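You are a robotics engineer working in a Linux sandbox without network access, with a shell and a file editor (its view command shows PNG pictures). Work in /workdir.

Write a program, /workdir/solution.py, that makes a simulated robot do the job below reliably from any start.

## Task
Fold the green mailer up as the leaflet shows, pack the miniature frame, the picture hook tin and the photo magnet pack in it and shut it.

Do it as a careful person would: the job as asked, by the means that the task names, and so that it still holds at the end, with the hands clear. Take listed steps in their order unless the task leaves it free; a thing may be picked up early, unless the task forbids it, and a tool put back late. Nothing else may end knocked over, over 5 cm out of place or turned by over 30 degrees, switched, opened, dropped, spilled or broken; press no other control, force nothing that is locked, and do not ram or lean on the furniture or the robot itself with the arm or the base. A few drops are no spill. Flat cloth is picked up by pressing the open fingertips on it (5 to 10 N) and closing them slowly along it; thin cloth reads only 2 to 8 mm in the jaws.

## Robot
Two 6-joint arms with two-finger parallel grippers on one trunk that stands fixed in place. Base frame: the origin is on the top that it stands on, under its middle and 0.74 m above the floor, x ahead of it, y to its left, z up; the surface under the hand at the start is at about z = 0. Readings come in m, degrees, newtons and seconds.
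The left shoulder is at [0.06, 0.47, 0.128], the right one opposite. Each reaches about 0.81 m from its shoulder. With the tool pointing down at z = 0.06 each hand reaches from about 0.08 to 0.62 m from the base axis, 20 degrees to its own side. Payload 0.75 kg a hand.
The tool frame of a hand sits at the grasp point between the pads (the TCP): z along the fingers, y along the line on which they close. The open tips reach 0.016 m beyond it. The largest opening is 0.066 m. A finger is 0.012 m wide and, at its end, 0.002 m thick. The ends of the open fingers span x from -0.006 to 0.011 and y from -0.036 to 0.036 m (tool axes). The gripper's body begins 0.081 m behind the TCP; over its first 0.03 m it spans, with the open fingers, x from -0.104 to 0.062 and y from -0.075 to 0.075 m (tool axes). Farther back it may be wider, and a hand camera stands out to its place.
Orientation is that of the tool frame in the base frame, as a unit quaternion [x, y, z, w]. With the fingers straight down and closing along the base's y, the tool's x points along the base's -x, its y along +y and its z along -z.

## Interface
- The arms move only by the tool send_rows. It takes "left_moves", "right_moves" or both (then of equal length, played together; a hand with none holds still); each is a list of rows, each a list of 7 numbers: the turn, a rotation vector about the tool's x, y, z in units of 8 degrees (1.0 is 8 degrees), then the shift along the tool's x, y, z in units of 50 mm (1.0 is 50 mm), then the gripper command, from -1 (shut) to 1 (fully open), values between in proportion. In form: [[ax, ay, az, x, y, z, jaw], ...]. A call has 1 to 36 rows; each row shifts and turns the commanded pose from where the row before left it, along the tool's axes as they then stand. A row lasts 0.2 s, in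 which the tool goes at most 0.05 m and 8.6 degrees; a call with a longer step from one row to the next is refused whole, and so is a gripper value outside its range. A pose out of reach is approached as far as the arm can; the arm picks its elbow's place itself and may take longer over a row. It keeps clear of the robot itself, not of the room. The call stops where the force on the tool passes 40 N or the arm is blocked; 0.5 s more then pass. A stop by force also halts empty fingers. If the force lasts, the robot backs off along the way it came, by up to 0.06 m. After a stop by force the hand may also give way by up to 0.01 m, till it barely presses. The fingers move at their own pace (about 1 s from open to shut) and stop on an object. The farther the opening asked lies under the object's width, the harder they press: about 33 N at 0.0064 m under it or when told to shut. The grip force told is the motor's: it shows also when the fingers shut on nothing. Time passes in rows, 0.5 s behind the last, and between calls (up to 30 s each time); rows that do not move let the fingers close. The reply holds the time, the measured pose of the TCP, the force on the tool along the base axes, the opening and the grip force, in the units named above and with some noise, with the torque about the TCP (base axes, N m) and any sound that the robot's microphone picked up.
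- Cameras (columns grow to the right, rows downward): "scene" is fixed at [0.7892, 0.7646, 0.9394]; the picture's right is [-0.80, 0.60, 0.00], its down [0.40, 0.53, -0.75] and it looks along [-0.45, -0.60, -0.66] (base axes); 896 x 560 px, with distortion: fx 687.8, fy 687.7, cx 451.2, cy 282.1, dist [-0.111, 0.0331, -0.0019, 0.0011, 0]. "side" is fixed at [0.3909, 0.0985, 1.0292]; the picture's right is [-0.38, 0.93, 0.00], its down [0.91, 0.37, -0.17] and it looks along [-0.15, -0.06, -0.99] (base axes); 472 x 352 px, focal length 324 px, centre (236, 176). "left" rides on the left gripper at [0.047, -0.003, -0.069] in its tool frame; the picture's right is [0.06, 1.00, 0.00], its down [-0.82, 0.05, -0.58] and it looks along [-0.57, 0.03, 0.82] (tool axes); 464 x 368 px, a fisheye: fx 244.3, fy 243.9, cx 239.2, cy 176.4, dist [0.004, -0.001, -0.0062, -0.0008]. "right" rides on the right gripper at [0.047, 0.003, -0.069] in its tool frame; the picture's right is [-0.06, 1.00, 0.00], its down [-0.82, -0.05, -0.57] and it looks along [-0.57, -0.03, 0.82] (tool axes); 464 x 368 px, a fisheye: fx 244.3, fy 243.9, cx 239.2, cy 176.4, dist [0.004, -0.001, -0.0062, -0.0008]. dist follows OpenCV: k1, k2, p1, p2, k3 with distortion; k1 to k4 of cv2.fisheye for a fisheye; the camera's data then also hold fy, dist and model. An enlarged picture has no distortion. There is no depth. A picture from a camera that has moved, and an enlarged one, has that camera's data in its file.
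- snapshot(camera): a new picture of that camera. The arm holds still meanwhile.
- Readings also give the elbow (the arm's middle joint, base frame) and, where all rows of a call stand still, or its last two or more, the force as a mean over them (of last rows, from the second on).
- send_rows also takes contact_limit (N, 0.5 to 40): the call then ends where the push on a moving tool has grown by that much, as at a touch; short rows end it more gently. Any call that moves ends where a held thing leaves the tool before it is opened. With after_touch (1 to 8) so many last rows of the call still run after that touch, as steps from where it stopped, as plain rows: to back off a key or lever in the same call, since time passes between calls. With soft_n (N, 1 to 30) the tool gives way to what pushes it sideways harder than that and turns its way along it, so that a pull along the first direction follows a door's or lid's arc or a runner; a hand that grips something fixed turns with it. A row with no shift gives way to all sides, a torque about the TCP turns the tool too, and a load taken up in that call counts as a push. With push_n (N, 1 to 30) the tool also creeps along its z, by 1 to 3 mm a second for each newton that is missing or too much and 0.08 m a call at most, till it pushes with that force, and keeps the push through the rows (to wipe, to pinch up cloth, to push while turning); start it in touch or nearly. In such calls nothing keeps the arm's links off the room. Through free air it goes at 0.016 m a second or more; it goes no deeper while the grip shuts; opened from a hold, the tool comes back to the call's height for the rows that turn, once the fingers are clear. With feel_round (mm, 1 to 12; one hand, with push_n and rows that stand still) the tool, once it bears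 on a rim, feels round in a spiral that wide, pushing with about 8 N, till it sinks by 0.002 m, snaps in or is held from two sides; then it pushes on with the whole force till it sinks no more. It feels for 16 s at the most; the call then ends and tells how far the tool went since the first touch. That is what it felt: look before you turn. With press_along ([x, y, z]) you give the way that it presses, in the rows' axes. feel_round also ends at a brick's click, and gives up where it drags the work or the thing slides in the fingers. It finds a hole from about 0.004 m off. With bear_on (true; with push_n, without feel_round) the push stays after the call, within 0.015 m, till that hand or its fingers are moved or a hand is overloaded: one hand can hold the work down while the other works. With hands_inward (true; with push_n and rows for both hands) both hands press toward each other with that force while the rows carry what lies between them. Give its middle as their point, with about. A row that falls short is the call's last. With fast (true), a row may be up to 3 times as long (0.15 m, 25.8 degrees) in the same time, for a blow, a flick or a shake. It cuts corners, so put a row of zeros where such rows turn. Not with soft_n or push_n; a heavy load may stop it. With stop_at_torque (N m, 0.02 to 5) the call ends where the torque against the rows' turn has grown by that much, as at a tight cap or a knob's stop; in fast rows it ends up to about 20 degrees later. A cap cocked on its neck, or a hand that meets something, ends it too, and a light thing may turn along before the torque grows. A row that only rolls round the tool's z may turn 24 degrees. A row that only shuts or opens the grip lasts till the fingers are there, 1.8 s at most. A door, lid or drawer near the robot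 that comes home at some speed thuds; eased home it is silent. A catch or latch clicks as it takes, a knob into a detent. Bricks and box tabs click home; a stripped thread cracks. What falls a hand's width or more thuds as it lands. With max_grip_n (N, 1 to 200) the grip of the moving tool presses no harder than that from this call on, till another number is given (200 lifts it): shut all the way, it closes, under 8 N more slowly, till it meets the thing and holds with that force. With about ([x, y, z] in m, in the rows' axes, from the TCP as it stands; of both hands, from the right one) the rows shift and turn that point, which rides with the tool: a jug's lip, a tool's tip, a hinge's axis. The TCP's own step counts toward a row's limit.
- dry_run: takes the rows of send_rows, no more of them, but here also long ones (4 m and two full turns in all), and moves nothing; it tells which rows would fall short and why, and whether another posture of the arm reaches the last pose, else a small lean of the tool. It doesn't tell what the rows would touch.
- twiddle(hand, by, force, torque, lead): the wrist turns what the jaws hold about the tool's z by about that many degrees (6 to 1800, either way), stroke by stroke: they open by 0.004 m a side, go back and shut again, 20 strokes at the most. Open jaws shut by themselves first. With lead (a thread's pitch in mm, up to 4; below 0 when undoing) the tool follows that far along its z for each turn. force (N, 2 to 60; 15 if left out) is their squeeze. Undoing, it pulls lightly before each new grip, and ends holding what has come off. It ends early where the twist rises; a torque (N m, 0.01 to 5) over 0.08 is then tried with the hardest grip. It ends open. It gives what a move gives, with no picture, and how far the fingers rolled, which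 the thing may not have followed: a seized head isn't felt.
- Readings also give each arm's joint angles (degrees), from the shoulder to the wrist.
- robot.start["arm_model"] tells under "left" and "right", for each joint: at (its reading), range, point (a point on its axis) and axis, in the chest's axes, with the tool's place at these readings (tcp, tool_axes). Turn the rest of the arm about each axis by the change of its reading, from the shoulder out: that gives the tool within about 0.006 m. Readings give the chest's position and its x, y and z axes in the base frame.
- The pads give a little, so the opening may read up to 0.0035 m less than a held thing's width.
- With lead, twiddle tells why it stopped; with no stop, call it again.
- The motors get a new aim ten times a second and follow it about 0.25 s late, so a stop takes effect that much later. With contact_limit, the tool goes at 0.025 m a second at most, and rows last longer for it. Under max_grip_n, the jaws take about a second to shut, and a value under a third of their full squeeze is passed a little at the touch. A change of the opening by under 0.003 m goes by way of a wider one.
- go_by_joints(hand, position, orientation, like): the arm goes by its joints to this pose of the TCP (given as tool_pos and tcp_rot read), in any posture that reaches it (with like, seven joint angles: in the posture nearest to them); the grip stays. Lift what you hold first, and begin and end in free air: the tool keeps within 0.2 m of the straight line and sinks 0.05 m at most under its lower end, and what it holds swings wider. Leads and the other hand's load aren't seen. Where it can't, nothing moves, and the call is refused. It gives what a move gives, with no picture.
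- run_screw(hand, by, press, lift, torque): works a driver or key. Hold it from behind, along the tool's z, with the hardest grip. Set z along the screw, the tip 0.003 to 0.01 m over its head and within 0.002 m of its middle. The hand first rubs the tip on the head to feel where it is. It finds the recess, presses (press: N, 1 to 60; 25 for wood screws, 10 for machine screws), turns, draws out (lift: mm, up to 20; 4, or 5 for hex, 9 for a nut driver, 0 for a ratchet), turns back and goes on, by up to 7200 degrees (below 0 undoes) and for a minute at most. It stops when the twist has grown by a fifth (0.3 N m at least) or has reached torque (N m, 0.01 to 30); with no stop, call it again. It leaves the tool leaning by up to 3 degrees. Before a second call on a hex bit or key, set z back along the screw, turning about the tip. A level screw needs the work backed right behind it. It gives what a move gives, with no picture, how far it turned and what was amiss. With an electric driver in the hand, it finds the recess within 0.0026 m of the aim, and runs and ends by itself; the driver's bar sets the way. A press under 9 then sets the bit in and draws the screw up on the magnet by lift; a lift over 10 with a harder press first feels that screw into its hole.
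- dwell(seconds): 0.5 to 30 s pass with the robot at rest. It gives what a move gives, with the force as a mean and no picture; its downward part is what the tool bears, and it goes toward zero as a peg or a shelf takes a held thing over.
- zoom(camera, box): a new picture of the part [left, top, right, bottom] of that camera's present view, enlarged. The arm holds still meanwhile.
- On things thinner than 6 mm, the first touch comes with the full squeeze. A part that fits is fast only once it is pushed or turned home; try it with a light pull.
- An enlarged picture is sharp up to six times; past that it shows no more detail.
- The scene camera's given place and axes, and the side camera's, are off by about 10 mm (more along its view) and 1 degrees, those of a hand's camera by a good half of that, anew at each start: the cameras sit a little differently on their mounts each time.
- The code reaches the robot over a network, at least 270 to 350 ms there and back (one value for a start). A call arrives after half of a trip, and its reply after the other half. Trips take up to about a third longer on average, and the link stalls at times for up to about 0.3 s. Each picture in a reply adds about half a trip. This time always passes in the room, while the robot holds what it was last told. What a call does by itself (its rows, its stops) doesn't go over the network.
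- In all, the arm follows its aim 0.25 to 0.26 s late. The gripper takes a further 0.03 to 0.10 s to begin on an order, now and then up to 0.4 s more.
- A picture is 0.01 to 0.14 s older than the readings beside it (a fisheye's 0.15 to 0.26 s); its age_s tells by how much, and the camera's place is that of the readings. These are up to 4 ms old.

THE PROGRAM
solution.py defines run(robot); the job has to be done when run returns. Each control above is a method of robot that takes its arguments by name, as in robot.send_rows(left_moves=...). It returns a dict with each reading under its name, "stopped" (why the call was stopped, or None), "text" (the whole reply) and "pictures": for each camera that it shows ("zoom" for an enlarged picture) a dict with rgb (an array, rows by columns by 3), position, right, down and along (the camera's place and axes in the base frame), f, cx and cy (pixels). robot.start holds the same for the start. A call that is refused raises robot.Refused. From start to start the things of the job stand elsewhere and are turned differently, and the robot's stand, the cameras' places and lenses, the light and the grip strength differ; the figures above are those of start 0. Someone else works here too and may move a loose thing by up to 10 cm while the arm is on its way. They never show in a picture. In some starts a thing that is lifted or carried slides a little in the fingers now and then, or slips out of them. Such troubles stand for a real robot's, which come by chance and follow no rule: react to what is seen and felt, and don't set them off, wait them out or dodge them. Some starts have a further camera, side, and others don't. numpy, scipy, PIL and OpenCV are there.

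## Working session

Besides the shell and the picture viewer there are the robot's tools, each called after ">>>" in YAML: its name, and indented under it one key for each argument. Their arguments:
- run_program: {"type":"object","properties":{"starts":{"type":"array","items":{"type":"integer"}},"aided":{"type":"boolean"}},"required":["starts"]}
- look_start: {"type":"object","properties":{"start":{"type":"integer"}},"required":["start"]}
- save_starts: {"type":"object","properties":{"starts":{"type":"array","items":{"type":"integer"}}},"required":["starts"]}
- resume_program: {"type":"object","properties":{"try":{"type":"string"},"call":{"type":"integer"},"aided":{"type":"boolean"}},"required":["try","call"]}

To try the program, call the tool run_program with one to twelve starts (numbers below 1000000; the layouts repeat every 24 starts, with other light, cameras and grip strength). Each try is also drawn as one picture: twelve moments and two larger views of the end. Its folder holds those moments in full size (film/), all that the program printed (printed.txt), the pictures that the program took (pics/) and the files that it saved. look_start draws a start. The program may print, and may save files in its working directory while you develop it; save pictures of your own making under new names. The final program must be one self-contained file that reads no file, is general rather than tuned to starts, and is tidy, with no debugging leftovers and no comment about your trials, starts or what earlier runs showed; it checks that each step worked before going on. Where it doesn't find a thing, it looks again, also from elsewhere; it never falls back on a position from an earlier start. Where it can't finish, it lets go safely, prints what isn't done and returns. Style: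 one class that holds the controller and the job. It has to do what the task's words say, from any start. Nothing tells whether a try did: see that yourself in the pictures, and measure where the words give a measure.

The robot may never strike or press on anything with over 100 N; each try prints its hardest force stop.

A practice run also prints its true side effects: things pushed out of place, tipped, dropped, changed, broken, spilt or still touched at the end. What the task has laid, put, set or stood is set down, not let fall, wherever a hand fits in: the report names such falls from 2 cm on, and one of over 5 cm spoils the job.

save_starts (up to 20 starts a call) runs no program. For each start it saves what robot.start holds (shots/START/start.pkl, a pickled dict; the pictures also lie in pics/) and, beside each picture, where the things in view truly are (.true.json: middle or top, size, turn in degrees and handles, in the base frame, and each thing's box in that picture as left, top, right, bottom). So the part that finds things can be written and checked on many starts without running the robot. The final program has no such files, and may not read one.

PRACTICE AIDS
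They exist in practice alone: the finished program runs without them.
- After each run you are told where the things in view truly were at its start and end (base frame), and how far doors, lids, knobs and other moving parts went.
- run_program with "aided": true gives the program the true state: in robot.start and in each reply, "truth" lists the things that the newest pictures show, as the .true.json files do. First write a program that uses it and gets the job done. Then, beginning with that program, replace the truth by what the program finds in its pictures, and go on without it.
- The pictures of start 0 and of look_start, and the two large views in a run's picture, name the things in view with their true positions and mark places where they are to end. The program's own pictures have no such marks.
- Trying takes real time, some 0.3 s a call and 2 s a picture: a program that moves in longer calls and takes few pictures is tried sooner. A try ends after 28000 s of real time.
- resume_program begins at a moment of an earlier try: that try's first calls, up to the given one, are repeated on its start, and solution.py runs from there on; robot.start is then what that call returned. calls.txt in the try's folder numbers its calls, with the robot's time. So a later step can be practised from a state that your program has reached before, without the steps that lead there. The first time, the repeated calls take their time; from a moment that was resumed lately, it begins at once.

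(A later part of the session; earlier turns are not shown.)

```bash
cd /workdir; cat dev/src/d_job.py
```

```text
    # Getting to know the scene

    def survey(self):
        """Find the blank, calibrate arms and cameras on it, and measure where the table ends."""
        self.park(*HANDS)
        self.state[:] = 0
        for hand in HANDS:
            self.anchor(hand)
        whole = self.view_of('scene', self.call('snapshot', camera='scene')['pictures']['scene'])
        self.state[:3] = 230, 0, 0
        self.state[:3] = self.search(whole, self.state, 240, np.arange(-180, 180, 5))
        middle = self.to_base((-70, 0, 0))
        views = []
        state = self.add_view(views, self.state, self.scene_view(middle, 400))
        for hand in HANDS:
            side = SIDE[hand]
            for x, y, z, tilt, toward, roll in TOUR:
                tip = np.array([x, side * y + state[1] / 2 + 10 + 35 * side, z])
                self.go({hand: Pose(tip, tool(tilt, side * toward, roll if side > 0 else 180 - roll), OPEN)})
                self.call('dwell', seconds=0.5)
                state = self.add_view(views, state, self.hand_view(hand))
                self.state = state[:STATE_SIZE].copy()
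                self.anchor(hand)
            self.rise(hand, 170)
            self.park(hand)
        state = self.add_view(views, state, self.scene_view(middle, 400))
        names = [view['name'] for view in views]
        if names.count('scene') < 2 or min(map(names.count, HANDS)) < 6:
            raise RuntimeError('the blank was not seen well enough')
        self.state = self.calibrate(views, state, 0, (4, 2, 2)).state[:STATE_SIZE]
        self.table_edge = self.find_table_edge(views)
        for hand in HANDS:
            self.anchor(hand)

    def is_at(self, goal):
        return (abs(goal - self.state[:3]) < [22, 22, 9]).all()

    def keep_at(self, goal):
        if not self.is_at(goal):
            self.let_go()
            self.slide(goal)

    def slide(self, goal):
        """Slide the mailer to an x, y and yaw under two fingertips."""
        self.look()
        yaw, height = self.state[2], 120
        if self.angle('back') < 30:
            spots = {'left': ((10, 82), tool(20, 95 - yaw)), 'right': ((0, -110), tool(10, -95 - yaw, 180))}
        else:
            spots = {'left': ((-15, 135), tool(35, 82)), 'right': ((-15, -135), tool(35, -82, 180))}

        def above(z):
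            return {hand: self.pose((*spot, z), axes) for hand, (spot, axes) in spots.items()}

        self.go(above(height))
        self.look()
        self.fly(above(16))
        self.land(above(6), 6)
        for attempt in range(6):
            self.look()
            box = self.state[:3].copy()
            if (abs(goal - box) < [8, 8, 3.5]).all():
                break
            stages = np.linspace(box, box + (goal - box) * [1.05, 1.05, 1.25], int(abs(goal - box)[2] / 10) + 2)
            paths = {}
            for hand in spots:
                tips = [self.to_base(self.to_mailer(self.goal[hand].tip), stage) for stage in stages]
                paths[hand] = [Pose(end, self.goal[hand].axes, 0, 1.2 * unit(end - start) - 7 * UP)
                               for start, end in zip(tips, tips[1:])]
            self.move(paths, speed=90)
            self.state[:3] = goal
        self.fly({hand: [Pose(self.here(hand).tip + z * UP, self.goal[hand].axes) for z in (4, 30, height)]
                  for hand in spots})
        self.look()
        if not self.is_at(goal):
            raise RuntimeError('the mailer did not slide into place')

    # Lifting flat flaps

    def lift_flap(self, hand, creases, hinge, azimuth, edge, overhang=False):
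        """Get the outer fingertip of the open hand under a flap and lift it. Returns the table's height as felt.

        `edge(slope, less)` gives the distance from the hinge and the height of a point short of the flap's end.
        Where the flap lies flat on the table, a first push and lift leaves its edge a little raised, and a second,
        more slanted push goes under it.
        """
        outward, width = rz(azimuth)[:, 0], edge(0, 0)[0]
        press, table = 0, 0 if overhang else 2

        def at(x, z, tilt, push=0, press=0):
            return self.pose([*hinge, 0] + x * outward + z * UP, tool(tilt, azimuth), OPEN, 1,
                             -push * outward - press * UP)

        def fingertip():
            here = self.here(hand)
            point = self.to_mailer(here.tip + here.axes[:, 1] * OPEN / 2) - [*hinge, 0]
            return point @ outward, point[2]

        def push_in(tilt, push):
            nonlocal press, table
            self.move({hand: [at(width + 5, 18, tilt), at(width + 4, 10, tilt)]})
            self.land({hand: at(width + 4, table - 1, tilt)}, 3)
            start, table = fingertip()
            self.move({hand: [at(x, table, tilt, force, press) for x, force in
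                              ((start, 0), (width, 2), (width, push), (width, push))]}, speed=20, steady=True)
            end, height = fingertip()
            if height > table + 1.6:
                press += 3
            elif end > width + 3 and start - end < 3:
                press -= 3
                self.move({hand: [at(width, table, tilt, push, press)] * 2}, steady=True)

        def guesses(*slopes):
            shares = (1,) if len(creases) == 1 else (0.5, 0.25, 0.25)
            return {crease: [share * slope for slope in slopes] for crease, share in zip(creases, shares)}

        self.fly({hand: [at(width + 12, 110, 10), at(width + 12, 45, 10)]})
        for attempt in range(6):
            self.look(guesses(0, 12, 25) if attempt else None)
            slope = max(0, sum(map(self.angle, creases)))
            x, z = edge(slope, 0)
            low, depth = max(z - 12, -10 if overhang else table + 2), 0
            if z - low > 3:
                depth = 1 + 0.35 * (z - low)
                self.move({hand: [at(x + 12, z + 20, 22), at(x + 11, low, 22)]})
                self.move({hand: [at(x - depth + 1, low, 22, 2), at(x - depth, low, 22, 3)]}, speed=40, hold=1)
            else:
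                push_in(8, 5)
                self.move({hand: at(width, table + 16, 8)}, speed=100, steady=True)
                push_in(20, 4.5)
            self.move({hand: [at(*edge(angle, max(less, depth)) + [0, table], tilt, push) for angle, less, tilt, push in
                              ((13, 0, 20, 4), (28, 1, 23, 3), (44, 5, 26, 2.5), (62, 13, 27, 2))
                              if angle > min(slope, 50)]}, speed=80)
            self.look(guesses(62, 45, 20, 0))
            if sum(map(self.angle, creases)) > 35:
                return table
            self.fly({hand: [self.shifted(hand, 25 * outward), at(width + 12, 45, 10)]})
        raise RuntimeError(f'the {creases[0]} flap did not come up')

    @staticmethod
    def plain_edge(width):
        return lambda slope, less: (width - less) * np.array([cos(slope), sin(slope)])

    def behind_flap(self, hinge, azimuth, length, table=0):
        """Poses of the outer fingertip behind a lifted flap; `firm` allows for the spring of its crease."""
        outward = rz(azimuth)[:, 0]

        def at(angle, radius, tilt, jaw, firm=0):
            point = [*hinge, 1.5 + table] + arc(outward, radius, angle) + arc(outward, -2, angle + 90)
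            force = arc(outward, firm * (0.42 * angle + 7) * length * 0.0135 / radius, angle + 90)
            return self.pose(point, tool(tilt, azimuth), jaw, 1, force)
        return at

    def crease_front(self):
        """Bend the front wall up once while the blank is flat, so that a finger can get behind it later."""
        overhang = self.table_edge < 405
        self.slide(np.array([305 if overhang else min(295, self.table_edge - 155), -135, 4]))
        holding = tool(35, 82)
        self.go({'left': self.pose((-15, 20, 110), holding), 'right': self.pose((135, -45, 110), tool(10, 0), OPEN)})
        self.press_down('left', (-15, 15), holding, over=30)
        table = self.lift_flap('right', ['front'], (56.5, -45), 0, self.plain_edge(71), overhang)
        at = self.behind_flap((56.5, -45), 0, 183, table)
        self.move({'right': sweep(at, [(70, 56, 25, 60, 1), (98, 56, 25, 50, 1), (40, 56, 25, 50, 0)], 15)
                   + [at(40, 85, 20, 50)]}, speed=120)
        self.rise('right', 110)
        self.rise('left', 110)
        self.look({'front': (50, 35, 10)})

    def crease_back_ear(self):
        """Bend one ear of the back wall half way up, as a handle for that wall."""
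        self.keep_at(np.array([305, -135, 4]))
        holding = tool(24, -20, -90)
        self.go({'left': self.pose((-60, 160, 130), tool(15, 90), OPEN), 'right': self.pose((-85, -20, 130), holding)})
        self.press_down('right', (-95, -20), holding)
        table = self.lift_flap('left', ['back ear+'], (-97, 90), 90, self.plain_edge(53.8))
        at = self.behind_flap((-97, 90), 90, 66, table)
        self.move({'left': sweep(at, [(60, 40, 27, 66, 1), (88, 40, 25, 60, 1), (35, 40, 25, 60, 0)], 15)
                   + [at(35, 70, 25, 60)]})
        self.rise('left', 110)
        self.rise('right', 110)
        self.look({'back ear+': (46, 30, 10)})

    # The front and back walls

    @staticmethod
    def wall_force(angle, radius, way):
        """The force that bends a wall this far; past 130 degrees its ears bear on the card and have to give."""
        torque = 2.5 * (0.42 * angle + 7) + np.interp(angle, [130, 140, 150, 165], [0, 250, 750, 1100])
        return arc((way, 0, 0), torque / radius, 90 + min(angle + 22, 180))

    def creep(self, hand, at, angle, height):
        """Lean on an overfolded wall till the fingertip has sunk to a height; only so will it stay upright."""
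        for _ in range(10):
            force = self.call('dwell', seconds=2)[hand + '_force'][2]
            if self.low_fingertip(hand) <= height:
                break
            if force < 24:
                angle += min(4, (27 - force) / 2.5)
                self.move({hand: at(angle)}, speed=40)

    def low_fingertip(self, hand):
        here = self.here(hand)
        return here.tip[2] - abs(here.axes[2, 1]) * here.jaw / 2

    def raise_back(self):
        """Turn the back wall up by its ear, and press it well past upright with the other hand."""
        flat = self.angle('back') < 20
        if flat:
            self.fold_in('back ear+', self.crease_back_ear, 30)
        self.keep_at(np.array([305, -135, 4]))
        holding = tool(12, -90, -90)
        self.go({'left': self.pose((-60, 300, 220), tool(25, 65), 30), 'right': self.pose((10, -200, 110), holding)})
        self.swing_wrist('left', self.pose((-60, 280, 200), tool(30, 60, 180), 30), True)
        self.press_down('right', (10 if self.table_edge > 350 else -5, -190), holding, 6)
        self.look()
        box = None

        def on_ear(wall, ear, twist=0, press=0, lead=0, jaw=0, back_off=0):
            axes, origin = folded({'back': wall, 'back ear+': ear})['back ear+']
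            grip = ry(lead) @ axes @ rz(twist) @ tool(90, 90, 180)
            point = axes @ [-56.5 - np.interp(wall, [45, 128], [48, 43]), 106, 1.5] + origin
            return self.pose(point - back_off * grip[:, 2], grip, jaw, 0, -press * UP, box)

        turn = [(45, 35, 8, 1.5, 14), (88, 5, 22, 2, 10), (128, -20, 22, 4, 5), (150, -38, 17, 3, 0)]
        wall, ear = self.angle('back'), self.angle('back ear+')
        twist, pinched = np.interp(wall, [0, 45, 88], [-12, 8, 22]), 52 if flat else ear
        self.fly({'left': [on_ear(wall, ear + 2, twist, jaw=36, back_off=gap) for gap in (100, 50)]})
        self.look()
        self.move({'left': [on_ear(wall, pinched - 4, twist, jaw=30, back_off=25), on_ear(wall, pinched, twist, jaw=16)]},
                  speed=80)
        self.move({'left': on_ear(wall, pinched, twist)}, hold=3)
        box = self.state[:3].copy()
        self.move({'left': sweep(on_ear, [(wall, pinched, twist, 0, 0), *(row for row in turn[:3] if row[0] > wall)])},
                  speed=70)
        self.look({'back': (122, 110, 0), 'lid': (0, 12), 'back ear+': (-15, 40)})
        if self.angle('back') < 95:
            raise RuntimeError('the back wall did not come up')
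        roll = self.state[2] - 152

        def on_wall(angle, firm=1, gap=3):
            point = [-56.5, 10, 1.5] + arc((-1, 0, 0), 62, angle) + arc((-1, 0, 0), -gap, angle + 90)
            return self.pose(point, tool(25, -132, roll), force=firm * self.wall_force(angle, 62, -1))

        self.fly({'right': [self.shifted('right', 30 * UP), self.pose((-10, -230, 70), holding),
                            self.pose((-70, -200, 80), tool(15, -132, roll)),
                            self.pose((-55, 10, 80), tool(25, -132, roll)), on_wall(128, 0, 15)]})
        further = sweep(on_ear, turn[2:], 5)
        self.move({'left': further, 'right': [on_wall(a) for a in np.linspace(128, 152, len(further))]}, speed=40)
        self.move({'left': on_ear(158, -45, 17, jaw=18)._replace(axes=further[-1].axes), 'right': on_wall(153)},
                  speed=40, hold=2)
        self.creep('right', on_wall, 153, 26)
        self.move({'left': [on_ear(150, -38, 17, jaw=18)] + [on_ear(150, -38, 17)] * 4, 'right': on_wall(152, 0.5)},
                  speed=50)
        self.move({'left': [on_ear(140, -34, 18, 2)] + [on_ear(128, -28, 22, 3)] * 3,
                   'right': [on_wall(143, 0.2), on_wall(128, 0, 15), self.pose((-60, -60, 90), tool(25, -132, roll)),
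                             self.pose((-60, -220, 110), tool(10, -120, -120))]}, speed=120)
        self.move({'left': sweep(on_ear, [(128, -28, 22, 3), (95, -25, 22, 0)], 15)}, speed=100)
        self.move({'left': [on_ear(95, -25, 22, jaw=30)] * 4 + [on_ear(95, -25, 22, jaw=30, back_off=70)]}, speed=100)
        self.expect({'back': 90, 'back ear+': -25, 'back ear-': -30})
        self.move({'left': self.pose((-60, 290, 190), tool(40, 70, 180)),
                   'right': self.pose((60, -200, 130), tool(10, -45, -45))})
        self.swing_wrist('left', self.pose((-20, 280, 200), tool(25, 90)), False)
        self.look({'back': (90, 80, 100, 60), 'lid': (0, 10, -10), 'back ear+': (-25,), 'back ear-': (-30,)})
        self.expect({'wing+': 0.1, 'wing-': 0.1})

    def raise_front(self):
        """Push the front wall over from behind, well past upright."""
        holding = tool(35, 82)
        self.slide(self.station(1))
        self.go({'right': self.pose((130, -60, 120), tool(10, 0), 60)})
        self.fly({'right': self.pose((130, 20, 100), tool(10, 0), 60)})
        self.press_down('left', (-28, 120), holding, over=40)
        self.look()
        behind = self.behind_flap((56.5, 30), 0, 183)

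        def at(angle, radius=60, tilt=24, jaw=34, firm=1):
            force = rz(self.state[2]) @ self.wall_force(angle, radius, 1)
            return behind(angle, radius, tilt, jaw)._replace(force=firm * force)

        turn = [(30, 58, 15, 60, 0), (60, 56, 20, 60, 1), (90, 56, 24, 50, 1), (120, 58, 24, 40, 1),
                (135, 58, 24, 36, 1), (147, 60, 24, 34, 1)]
        self.move({'right': [at(30, 90, 12, 60, 0)] + sweep(at, turn[:4])}, speed=100)
< truncated lines 283-474 >
... self.look()
        if not self.is_at(goal):
            raise RuntimeError('the box did not follow the hand')

    def clamp_front(self, hand):
        if not self.holder or self.holder[0] != hand:
            self.let_go()
            self.clamp(hand, (56.5, 50 * SIDE[hand]), tool(0, 0, 90 - 90 * SIDE[hand]), 24, 38, 34)

    def free_box(self):
        """Leave the box standing free at its second station."""
        self.let_go()
        self.look()
        if not self.is_at(self.station(-1)):
            self.clamp_front('left' if self.to_base((56.5, 0, 0))[1] > 0 else 'right')
            self.carry()
            self.let_go()

    # Packing

    def grasp_axes(self, name, place):
        """The fingers straddle a thing's width; the wrist leans away from the shoulder, if the box leaves room."""
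        away = bearing(place[:2] - [60, 470])
        length, width, _ = THINGS[name]
        turns = wrap(place[2] - away + np.array([0, 180])) if length > width else range(-150, 151, 30)
        return max((tool(12, away + turn, -90) for turn in sorted(turns, key=abs)),
                   key=lambda axes: min(15, self.clearance(Pose(np.r_[place[:2], 10], axes))))

    def go_round(self, pose):
        """Take the left hand to a pose by a way that passes the lid at a distance."""
        ends = [self.goal['left'], pose]
        if min(self.to_mailer(end.tip)[0] for end in ends) < 0:
            for end in ends:
                x, y, z = self.to_mailer(end.tip)
                if y < 215:
                    self.go({'left': end._replace(tip=self.to_base((x, 235, z)))})
        self.go({'left': pose})

    def locate(self, name):
        """Bring the left hand over a thing and return its place, looking from elsewhere if it isn't seen."""
        middle = np.array([190., 340, 0])
        place = self.find_thing(self.scene_view(middle, 330), name, middle, 270, 2)
        for lookout in (*LOOKOUTS, None):
            for _ in range(3):
                if place is None:
                    break
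                self.go_round(Pose(np.r_[place[:2], 110], self.grasp_axes(name, place), OPEN))
                over, place = place, self.find_thing(self.hand_view('left'), name, place, 110, 1)
                if place is not None and np.linalg.norm((place - over)[:2]) < 15:
                    return place
            if lookout:
                self.go_round(Pose(np.array(lookout[:3]), tool(10, lookout[3], -90), OPEN))
                place = self.find_thing(self.hand_view('left'), name, middle, 270, 2)
        raise RuntimeError(f'the {name} was not found')

    def holds(self, name):
        return THINGS[name][1] - 8 < self.opening('left') < OPEN - 3

    def pack(self, name):
        """Take a thing from where it lies and set it down in the box; if that fails, it is put back."""
        self.free_box()
        self.park('right')
        place = self.locate(name)
        axes = self.grasp_axes(name, place)

        def at(z, jaw):
            return Pose(np.r_[place[:2], z], axes, jaw)

        self.fly({'left': at(40, OPEN)})
        if self.move({'left': at(10, OPEN)}, speed=80)[0] or self.here('left').tip[2] > 16:
            raise RuntimeError(f'the fingers did not get round the {name}')
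        self.move({'left': at(10, 0)}, hold=2)
        try:
            self.fly({'left': at(105, 0)})
            self.stow(name)
        except RuntimeError:
            if self.holds(name):
                self.rise('left', 110)
                self.go_round(at(105, 0))
                self.move({'left': [at(10, 0), at(10, OPEN)]}, speed=80, hold=2)
            raise

    def stow(self, name):
        """Set the held thing down in the middle of the box, on those that are already there."""
        height = 7 + THING_HEIGHT * list(THINGS).index(name)

        def at(x, y, z, jaw=0):
            return self.pose((x, y, z), tool(12, 0, -90), jaw)

        def check_hold():
            if not self.holds(name):
                raise RuntimeError(f'the {name} is not in the fingers')

        check_hold()
        self.go_round(at(25, 150, 105))
        self.look()
        check_hold()
        self.fly({'left': [at(15, 0, 100), at(-6, 0, 85)]})
        check_hold()
        self.move({'left': at(-7, 0, height + 9)}, speed=120)
        self.move({'left': at(-7, 0, height)}, speed=40, hold=1)
        check_hold()
        if self.here('left').tip[2] > height + 14:
            raise RuntimeError(f'the {name} did not go down into the box')
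        self.move({'left': at(-7, 0, height, OPEN)}, hold=1)
        self.fly({'left': [at(-5, 0, 90, OPEN), at(15, 0, 125, OPEN)]})
        seen = self.find_thing(self.hand_view('left'), name, self.to_base((0, 0, 0)), 60, 1, height + 12)
        self.fly({'left': at(30, 150, 130, OPEN)})
        if seen is None:
            raise RuntimeError(f'the {name} is not seen in the box')

    # The lid

    def crease_tuck(self):
        """Pinch the flap at the lid's end and turn it over."""
        self.free_box()
        self.go({'left': self.pose((30, 230, 170), tool(10, 90), 40)})
        self.clamp_front('right')
        self.look({'lid': (0, 10)})
        lid = self.angle('back') + self.angle('lid') - 90

        def at(angle, lead=0, jaw=0, y=65):
            axes, origin = folded({'back': 90, 'lid': lid, 'tuck': angle})['tuck']
            return self.pose(axes @ [-256, y, 1.5] + origin, ry(lead) @ axes @ tool(90, 90, 180), jaw)

        start = self.angle('tuck')
        self.go({'left': self.pose((0, 200, 200), tool(30, 90), 40)})
        self.swing_wrist('left', at(start, 0, 40, 130), True)
        self.fly({'left': at(start, 0, 40, 100)})
        self.move({'left': at(start, 0, 40)}, speed=100)
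        self.insist('left', [at(start)], hold=3)
        self.move({'left': sweep(at, [(start, 0), (60, 8), (114, 22)])})
        self.move({'left': sweep(at, [(114, 22), (60, 0)])})
        self.move({'left': at(60, 0, 40)}, hold=1)
        self.fly({'left': at(60, 0, 40, 170)})
        self.swing_wrist('left', self.pose((0, 260, 200), tool(30, 90), OPEN), False)
        self.look({'tuck': (55, 40, 70, 0), 'lid': (self.angle('lid'),)})

    def fold_wing(self, side):
        """Fold in a wing of the lid, as the ears were.

        Its lower edge would catch on the side, so it is first turned over that in a pinch, with the lid leaning back.
        """
        hand, wing, sideways = HAND_AT[side], 'wing' + SUFFIX[side], tool(73, 90 * side, 90)
        self.clamp_front(HAND_AT[-side])
        self.carry()
        lid = np.clip(self.angle('back') + self.angle('lid') - 90, -3, 3)

        def at(inward, outward, jaw=OPEN):
            return self.pose((inward - 56.5, side * (82 + outward), 130), sideways, jaw, side)

        def pinch(angle, lean, jaw=0, radius=45):
            axes, origin = folded({'back': 90, 'lid': lean, wing: angle})[wing]
            return self.pose(axes @ [-185, side * (82 + radius), 1.5] + origin, axes @ ry(-90) @ sideways, jaw)

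        self.go({hand: self.pose((0, 200 * side, 170), tool(30, 90 * side, 90 - 90 * side), OPEN)})
        self.swing_wrist(hand, at(30, 130), True)
        if self.angle(wing) < 20:
            self.fly({hand: pinch(0, lid, 50, 85)})
            self.move({hand: pinch(0, lid, 50)}, speed=100)
            self.insist(hand, [pinch(0, lid)], hold=3)
            self.move({hand: sweep(pinch, [(0, lid), (6, -14), (30, -16), (55, -8)])}, speed=60)
            self.move({hand: [pinch(25, 0), pinch(25, 0, 40)]}, hold=1)
            self.fly({hand: pinch(20, 0, 40, 95)})
        self.fly({hand: [at(20, 85), at(-16, 72)]})
        self.move({hand: [at(*spot) for spot in ((-18, 42), (5, 42), (22, 38), (36, 28), (43, 13), (44, -3), (39, -18),
                                                 (32, -30))]}, speed=80)
        self.move({hand: [at(20, -30, 40), at(8, -30, 16), at(2, -30, 0)]}, speed=40, hold=2)
        squeezed = self.opening(hand) > TWO_LAYERS
        self.move({hand: [at(23, -30, 24), at(45, -30, 50), *(at(45, y, 54) for y in (-30, -3, 55)), at(45, 110)]},
                  speed=100)
        self.swing_wrist(hand, self.pose((30, 230 * side, 170), tool(10, 90 * side, 90 - 90 * side), OPEN), False)
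        self.check_fold(wing, squeezed, 'lid')

    def fold_wings(self):
        for side, sign in SUFFIX.items():
            self.fold_in('wing' + sign, lambda: self.fold_wing(side))
        self.let_go()
        self.park(*HANDS)

    def astride(self, lid, tuck):
        """The open hand across the ridge of lid and flap: one fingertip behind the lid, one before the flap."""
        def way(angle):
            return np.array([sin(angle), 0, cos(angle)])

        ridge = [-56.5, -15, 72.3] + 108.7 * way(lid)
        front = ridge + 48 * way(lid + tuck) - 1.5 * way(lid + tuck + 90)
        down_lid = min(45, np.sqrt((48 * cos(tuck)) ** 2 + 63 ** 2 - 48 ** 2) - 48 * cos(tuck))
        span = front - (ridge - down_lid * way(lid) - 1.5 * way(lid + 90))
        across, width = way(max(80, bearing(span[::-2]))), np.linalg.norm(span)
        fingers = rotation(20 * across) @ np.cross([0, 1, 0], across)
        return self.pose(front - width / 2 * across, np.c_[np.cross(fingers, across), -across, fingers], min(OPEN, width))

    def lead_tuck_in(self):
        """Bring the lid down with its flap pinched toward it, so that the flap passes inside the front wall."""
        lid, tuck = self.angle('back') + self.angle('lid') - 90, self.angle('tuck')
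        first = self.astride(lid, tuck)
        self.go({'right': Pose(first.tip - 60 * first.axes[:, 2], first.axes, OPEN)})
        self.fly({'right': Pose(first.tip - 20 * first.axes[:, 2], first.axes, OPEN)})
        trail = np.zeros(3)
        for stages in ([(lid, tuck), (25, 70), (38, 82), (42, 95)], [(42, 95), (45, 106), (48, 114)],
                       [(48, 114), (57, 115), (62, 112)]):
            poses = sweep(self.astride, [(max(angle, min(lid, 48)), bend) for angle, bend in stages], 3)
            self.move({'right': [pose._replace(tip=pose.tip + trail) for pose in poses]}, speed=50, spin=20)
            trail = np.clip(trail + 0.7 * (poses[-1].tip - self.here('right').tip), -10, 10)

    def shut(self):
        """Shut the lid against a fingertip behind the box, and see from the side that it stays down."""
        self.free_box()
        backing = tool(55, 135)
        self.go({'left': self.pose((-100, 150, 110), backing)})
        self.look()
        self.fly({'left': [self.pose((-90, 10, 62), backing), self.pose((-72, -5, 58), backing)]})
        self.move({'left': self.pose((-58, -10, 58), backing)}, speed=40)
        self.look({'lid': (self.angle('lid'),), 'tuck': (self.angle('tuck'),)})

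        def on_lid(lid, tilt, press=0):
            return self.pose([-56.5, -15, 72.3] + ry(lid) @ [-1.5, 0, 64], ry(tilt) @ rx(20) @ tool(0, 0, 180), OPEN, 1,
                             -press * UP)

        if self.angle('lid') < 62:
            self.lead_tuck_in()
        else:
            self.go({'right': on_lid(64, 15)._replace(tip=on_lid(64, 15).tip + 60 * UP)})
        self.move({'right': [on_lid(64, 15), on_lid(70, 5), on_lid(78, 0), on_lid(86, 0), on_lid(92, 0, 3)]},
                  speed=50, spin=20, hold=2)
        self.probe(on_lid)  #DEV
        self.move({'right': on_lid(76, 0)}, speed=6)
        self.fly({'right': [self.shifted('right', 75 * UP), self.shifted('right', (0, -150, 85))],
                  'left': [self.shifted('left', (-20, 20, 10)), self.shifted('left', (-30, 150, 70))]})
        self.park('left')
        self.go({'right': self.pose((20, -200, 130), tool(15, -90, 90), OPEN)})
        self.look({'lid': (90, 75, 50), 'tuck': (88, 95, 58)})
        self.park('right')
        if self.angle('lid') < 82:
            raise RuntimeError('the lid did not stay shut')

    # The whole job

    def fold_in(self, crease, action, angle=70):
        """Work on a crease till it is seen to stay at an angle or more, three times at most."""
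        for _ in range(3):
            if self.angle(crease) < angle:
                action()
        if self.angle(crease) < angle:
            raise RuntimeError(f'the {crease} crease did not stay folded')

    def clear_hands(self):
        """Let go, draw each hand back along its fingers, and take it away to its own side."""
        self.holder = None
        for hand in HANDS:
            self.goal[hand] = self.here(hand)._replace(jaw=min(OPEN, self.opening(hand) + 14))
            with suppress(RuntimeError):
                self.move({hand: self.goal[hand]}, hold=2, steady=True)
        for hand in HANDS:
            here, side = self.goal[hand], SIDE[hand]
            x, y, z = here.tip - 80 * here.axes[:, 2] * (here.tip[2] < 160)
            for spot in (x, y, z), (x, side * max(side * y, side * self.state[1] + 230), max(z, 190)):
                with suppress(RuntimeError):
                    self.fly({hand: here._replace(tip=np.array(spot))}, speed=120)
            with suppress(RuntimeError):
                self.park(hand)

    def attempt(self, step, tries=3):
        """Do a step; when it goes wrong, clear the hands, see how things stand, and begin it again."""
        for number in range(tries):
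            try:
                if number and self.table_edge:
                    self.look()
                return step()
            except (RuntimeError, ValueError, cv2.error) as trouble:
                self.trouble = trouble  #DEV
                self.clear_hands()
                if number == tries - 1:
                    raise RuntimeError(trouble) from trouble

    def steps(self):
        return [('finding the mailer', self.survey),
                ('creasing the front wall', lambda: self.fold_in('front', self.crease_front, 30)),
                ('raising the back wall', lambda: self.fold_in('back', self.raise_back, 84)),
                ('raising the front wall', lambda: self.fold_in('front', self.raise_front, 84)),
                ('folding in the left ears', lambda: self.fold_ears(1)),
                ('rolling the left side', lambda: self.roll_side(1)),
                ('folding in the right ears', lambda: self.fold_ears(-1)),
                ('rolling the right side', lambda: self.roll_side(-1)),
                *((f'packing the {name}', lambda name=name: self.pack(name)) for name in THINGS),
                ('bending the flap of the lid', lambda: self.fold_in('tuck', self.crease_tuck, 40)),
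                ('folding in the wings', self.fold_wings),
                ('shutting the lid', self.shut)]

    def work(self):
        steps = self.steps()
        for index, (_, step) in enumerate(steps):
            try:
                self.attempt(step)
            except RuntimeError as trouble:
                print(f'Stopped, because {trouble}. Not done: {", ".join(name for name, _ in steps[index:])}.')
                return
        print('The mailer is folded up, packed and shut.')
```

```bash
cd /workdir; cat dev/src/e_run.py
```

```text
def run(robot):
    MailerPacker(robot).work()
```

```bash
cd /workdir; sed -n 280,478p dev/src/d_job.py
```

```text
        turn = [(30, 58, 15, 60, 0), (60, 56, 20, 60, 1), (90, 56, 24, 50, 1), (120, 58, 24, 40, 1),
                (135, 58, 24, 36, 1), (147, 60, 24, 34, 1)]
        self.move({'right': [at(30, 90, 12, 60, 0)] + sweep(at, turn[:4])}, speed=100)
        self.move({'right': sweep(at, turn[3:])}, speed=50)
        self.creep('right', at, 147, 28)
        self.move({'right': sweep(at, [(152, 60, 24, 34, 0.5), (140, 56, 24, 36, 0.2), (85, 55, 24, 50, 0),
                                       (70, 55, 24, 50, 0), (70, 90, 12, 50, 0)], 15)})
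        self.expect({'front': 88, 'front ear+': -30, 'front ear-': -30})
        self.rise('right', 120)
        self.rise('left', 130)
        self.look({'front': (88, 76, 100, 50), 'front ear+': (-30,), 'front ear-': (-30,)})

    # The sides

    def fold_ear(self, side, way):
        """Fold in an ear of the front (way 1) or back (way -1) wall: sweep it round, then squeeze it to the wall."""
        hand, wall = HAND_AT[side], 'front' if way > 0 else 'back'
        ear = f'{wall} ear{SUFFIX[side]}'
        lean = np.tan(np.radians(90 - self.angle(wall)))

        def at(inward, outward, z, jaw=OPEN, firm=0, leaning=1):
            axes = tool(55 if way > 0 else np.interp(outward, [-16, 24], [73, 56]), 90 * side, 90)
            point = (way * (56.5 - inward + leaning * lean * z), side * (90 + outward), z)
            return self.pose(point, axes, jaw, -way * side, firm * unit([-way * outward, -side * inward, 0]))

        if not self.is_at(self.station(side)):
            raise RuntimeError('the box was pushed out of place')
        self.fly({hand: [at(30, 130, 100), at(12, 90, 40)]})
        if self.angle(ear) < 15:
            self.fly({hand: at(12, 60, 32)})
            self.move({hand: [at(12, 18, 30), at(36, 25, 30), at(50, 33, 30, 52), at(58, 35, 30, 40)]}, speed=80)
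            self.fly({hand: [at(45, 45, 30), at(40, 68, 34)]})
        self.fly({hand: at(-24, 67, 34)})
        self.move({hand: [at(-25, 35, 30), at(-5, 35, 30), at(10, 32, 30, firm=0.3), at(24, 24, 30, firm=0.6),
                          at(33, 12, 32, firm=0.8), at(37, -2, 36, firm=1), at(36, -16, 41, firm=1),
                          at(32, -27, 44, firm=1)]}, speed=80)
        self.move({hand: [at(20, -27, 44, 40, 0, 0.6), at(8, -27, 44, 16, 0, 0.3),
                          at(1.5 - 1.5 * way, -27, 44, 0, 0, 0)]}, speed=40, hold=2)
        squeezed = self.opening(hand) > TWO_LAYERS
        self.fly({hand: [at(23, -27, 44, 20, 0, 0), *(at(43, y, 44, 40, 0, 0) for y in (-27, -27, -3, 45)),
                         at(43, 90, 60, OPEN, 0, 0)]}, speed=100)
        self.check_fold(ear, squeezed, wall)

    def check_fold(self, flap, squeezed, parent):
        """A flap that the jaws have felt against its parent stands square to it; any other has to be looked for."""
        guesses = {parent: (self.angle(parent),)}
        if squeezed:
            self.expect({flap: 90})
        else:
            guesses[flap] = (10, 45, 90, -30)
        self.look(guesses)

    def station(self, side):
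        """Where the box stands while a side is made; it stays at the second place to be packed and shut."""
        return np.array([277, -118, 0] if side > 0 else [min(280, self.table_edge - 65), 5, 0])

    def hold_for(self, side):
        """Bring the box to a side's station and have the other hand hold it.

        The right hand stands on the base, where it also keeps the lid from leaning in; the left one pinches the
        finished side.
        """
        if side > 0:
            self.keep_at(self.station(side))
            if not self.holder:
                holding = tool(15, -60, 180)
                self.go({'right': self.pose((20, -60, 140), holding)})
                self.fly({'right': self.pose((15, -46, 40), holding)})
                self.press_down('right', (-9, -46), holding, over=25)
        else:
            if not self.holder:
                self.clamp('left', (14, 90), tool(0, 90), 30, 22)
            self.carry()

    def clamp(self, hand, spot, axes, jaw, height, ahead=0):
        """Hold the box by a wall; coming down `ahead` of it keeps the hand from brushing the flap of the lid."""
        def at(z, jaw, ahead=0):
            return self.pose((spot[0] + ahead, spot[1], z), axes, jaw)

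        self.go({hand: at(115, jaw, ahead)})
        self.look()
        self.fly({hand: at(84, jaw, ahead)})
        self.fly({hand: at(84, jaw)})
        self.move({hand: at(height, jaw)}, speed=100)
        self.insist(hand, [at(height, 0)], hold=3, steady=True)
        self.move({hand: at(height, 0)._replace(force=-6 * UP)}, steady=True)
        self.hold_on(hand, 6)

    def fold_ears(self, side):
        hand = HAND_AT[side]
        self.hold_for(side)
        self.swing_wrist(hand, self.pose((70, 200 * side, 150), tool(55, 90 * side, 90), OPEN), True)
        self.look()
        for way, wall in ((1, 'front'), (-1, 'back')):
            self.fold_in(f'{wall} ear{SUFFIX[side]}', lambda: self.fold_ear(side, way))
        self.move({hand: self.pose((0, 230 * side, 170), tool(40, 90 * side, 90), OPEN)})
        self.swing_wrist(hand, self.pose((0, 230 * side, 150), tool(10, 90 * side, 90 - 90 * side), OPEN), False)

    @staticmethod
    def side_point(angle, along, share=0.51, most=90):
        """Y and Z of a point along a side's inner wall when that points an angle above the outward level."""
        outer = min(most, share * angle)
        parts = ((71.1, outer), (6.9, (outer + angle) / 2), (along, angle))
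        return [93.2, 1.5] + sum(length * np.array([cos(slope), sin(slope)]) for length, slope in parts)

    def side_pose(self, side, y, z, tilt, jaw=OPEN, finger=1, press=0):
        """The hand astride a side, with its outer (finger 1) or inner (finger -1) fingertip at a Y and Z."""
        return self.pose((14, side * y, z), tool(tilt, 90 * side, 90 - 90 * side), jaw, finger * side, -press * UP)

    def crease_side(self, side):
        """Get a finger under a flat side and bend it well up, so that it stays raised."""
        hand, sign, at = HAND_AT[side], SUFFIX[side], partial(self.side_pose, side)
        if side > 0 or self.angle('outer-') > 10:
            self.lift_flap(hand, [name + sign for name in ('outer', 'top', 'inner')], (8, 93.2 * side), 90 * side,
                           lambda slope, less: self.side_point(slope, 71.3 - less) - [93.2, 0])
        else:
            self.look()
            self.fly({hand: [at(252, 110, 20), at(252, 30, 30), at(252, 9, 30)]})
            holder = other, held = self.holder
            tipping, pivot = rotation(10 * side * rz(self.state[2])[:, 0]), self.to_base((0, -95 * side, 0))
            tipped = Pose(pivot + tipping @ (held.tip - pivot), tipping @ held.axes, 0, -2 * UP)
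            self.move({other: tipped}, spin=12, steady=True)
            self.move({hand: at(232, 9, 30)}, speed=60)
            self.move({hand: [at(*self.side_point(angle, 64), 30) for angle in (14, 26)], other: [tipped, held]},
                      speed=80, spin=12, steady=True)
            self.holder = holder
            self.move({hand: [at(*self.side_point(45, 60), 27), at(*self.side_point(70, 56), 27)]}, speed=100)
        self.move({hand: [at(*self.side_point(angle, 50), 27) for angle in range(85, 135, 15)]}, speed=100)
        self.fly({hand: [at(*self.side_point(100, 50), 27), at(*self.side_point(70, 50), 27), at(200, 130, 27),
                         at(225, 140, 27, finger=-1)]})
        self.look({'outer' + sign: (35, 20, 0), 'top' + sign: (12,), 'inner' + sign: (12,)})

    def roll_side(self, side):
        """Raise a side, roll its inner wall down over the ears, and press its tabs into the slots."""
        hand, sign, at = HAND_AT[side], SUFFIX[side], partial(self.side_pose, side)

        def over(angle, along, tilt):
            return at(*self.side_point(angle, along, 0.7, 84) + [3 * sin(angle), -3 * cos(angle)], tilt, finger=-1)

        self.hold_for(side)
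        if self.angle('top' + sign) < 35:
            self.fold_in('outer' + sign, lambda: self.crease_side(side), 20)
            self.move({hand: [at(220, 80, 30, finger=-1)] + [over(angle, 56, 30) for angle in range(45, 140, 15)]},
                      speed=100)
            self.move({hand: [over(150, 56, 28), over(165, 55, 25), over(180, 54, 22)]}, speed=50)
        else:
            self.go({hand: at(200, 130, 40)})
            self.look()
            self.fly({hand: at(170, 50, 52)})
            self.move({hand: [at(135, 52, 46), at(104, 54, 32), over(180, 54, 22)]}, speed=50)
        self.expect({'outer' + sign: 47, 'top' + sign: 52, 'inner' + sign: 30})
        self.move({hand: [over(195, 54, 19), over(210, 54, 16)]}, speed=40)
        self.insist(hand, [at(97, z, tilt, jaw, press=2) for z, tilt, jaw in
                           ((28, 12, 52), (20, 10, 44), (17, 8, 36), (17, 6, 30))], speed=30)
        if self.here(hand).tip[2] > 40:
            raise RuntimeError('the inner wall of a side did not go down')
        self.move({hand: at(97, 17, 4, 26, press=1)})
        heard = self.insist(hand, [at(90, 17, 2, 0)], hold=6)
        for jaw, z, press in ((7, 11, 10), (8, 8, 10), (9, 5, 10), (10, 5, 12)):
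            if 'click' in heard:
                break
            heard = self.move({hand: at(90, z, 2, jaw, 0, press)}, hold=5)[1]
        if 'click' not in heard:
            raise RuntimeError('the tabs of a side did not click home')
        z = self.here(hand).tip[2]
        self.move({hand: at(90, z, -3, 9, 0, 3)}, steady=True)
        self.insist(hand, [at(90, z, -3, 0, 0, 3)], hold=2, steady=True)
        self.expect({'outer' + sign: 90, 'top' + sign: 82, 'inner' + sign: 98, 'front ear' + sign: 90,
                     'back ear' + sign: 90}, for_good=True)
        self.let_go()
        self.hold_on(hand, 3)

    def let_go(self):
        """Take the holding hand off the mailer, to its own side."""
        if self.holder:
            hand = self.holder[0]
            point = self.to_mailer(self.goal[hand].tip)
            jaw = 26 if point[2] > 20 or abs(point[1]) > 70 else 0
            axes = rz(-self.state[2]) @ self.goal[hand].axes
            self.move({hand: self.shifted(hand, 0 * UP, jaw)}, hold=2, steady=True)
            self.fly({hand: self.shifted(hand, (88 - point[2]) * UP)})
            clear = self.shifted(hand, (34, 0, 0) if point[0] > 45 else (0, 0, 20))
            self.fly({hand: [clear, clear, self.pose((max(30, point[0] + 34), 220 * SIDE[hand], 150), axes, jaw)]})

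    def carry(self):
        """Draw the box to its second station by the wall that is held, unless it is there."""
        self.look()
        box, goal, hand = self.state[:3].copy(), self.station(-1), self.holder[0]
        if not self.is_at(goal):
            here = self.here(hand)
            self.move({hand: [Pose(self.to_base(self.to_mailer(here.tip), stage), rz(stage[2] - box[2]) @ here.axes, 0,
                                   -3 * UP) for stage in np.linspace(box, goal, 4)[1:]]}, speed=100)
            self.state[:3] = goal
            self.hold_on(hand, 7)
            self.look()
        if not self.is_at(goal):
            raise RuntimeError('the box did not follow the hand')

    def clamp_front(self, hand):
```

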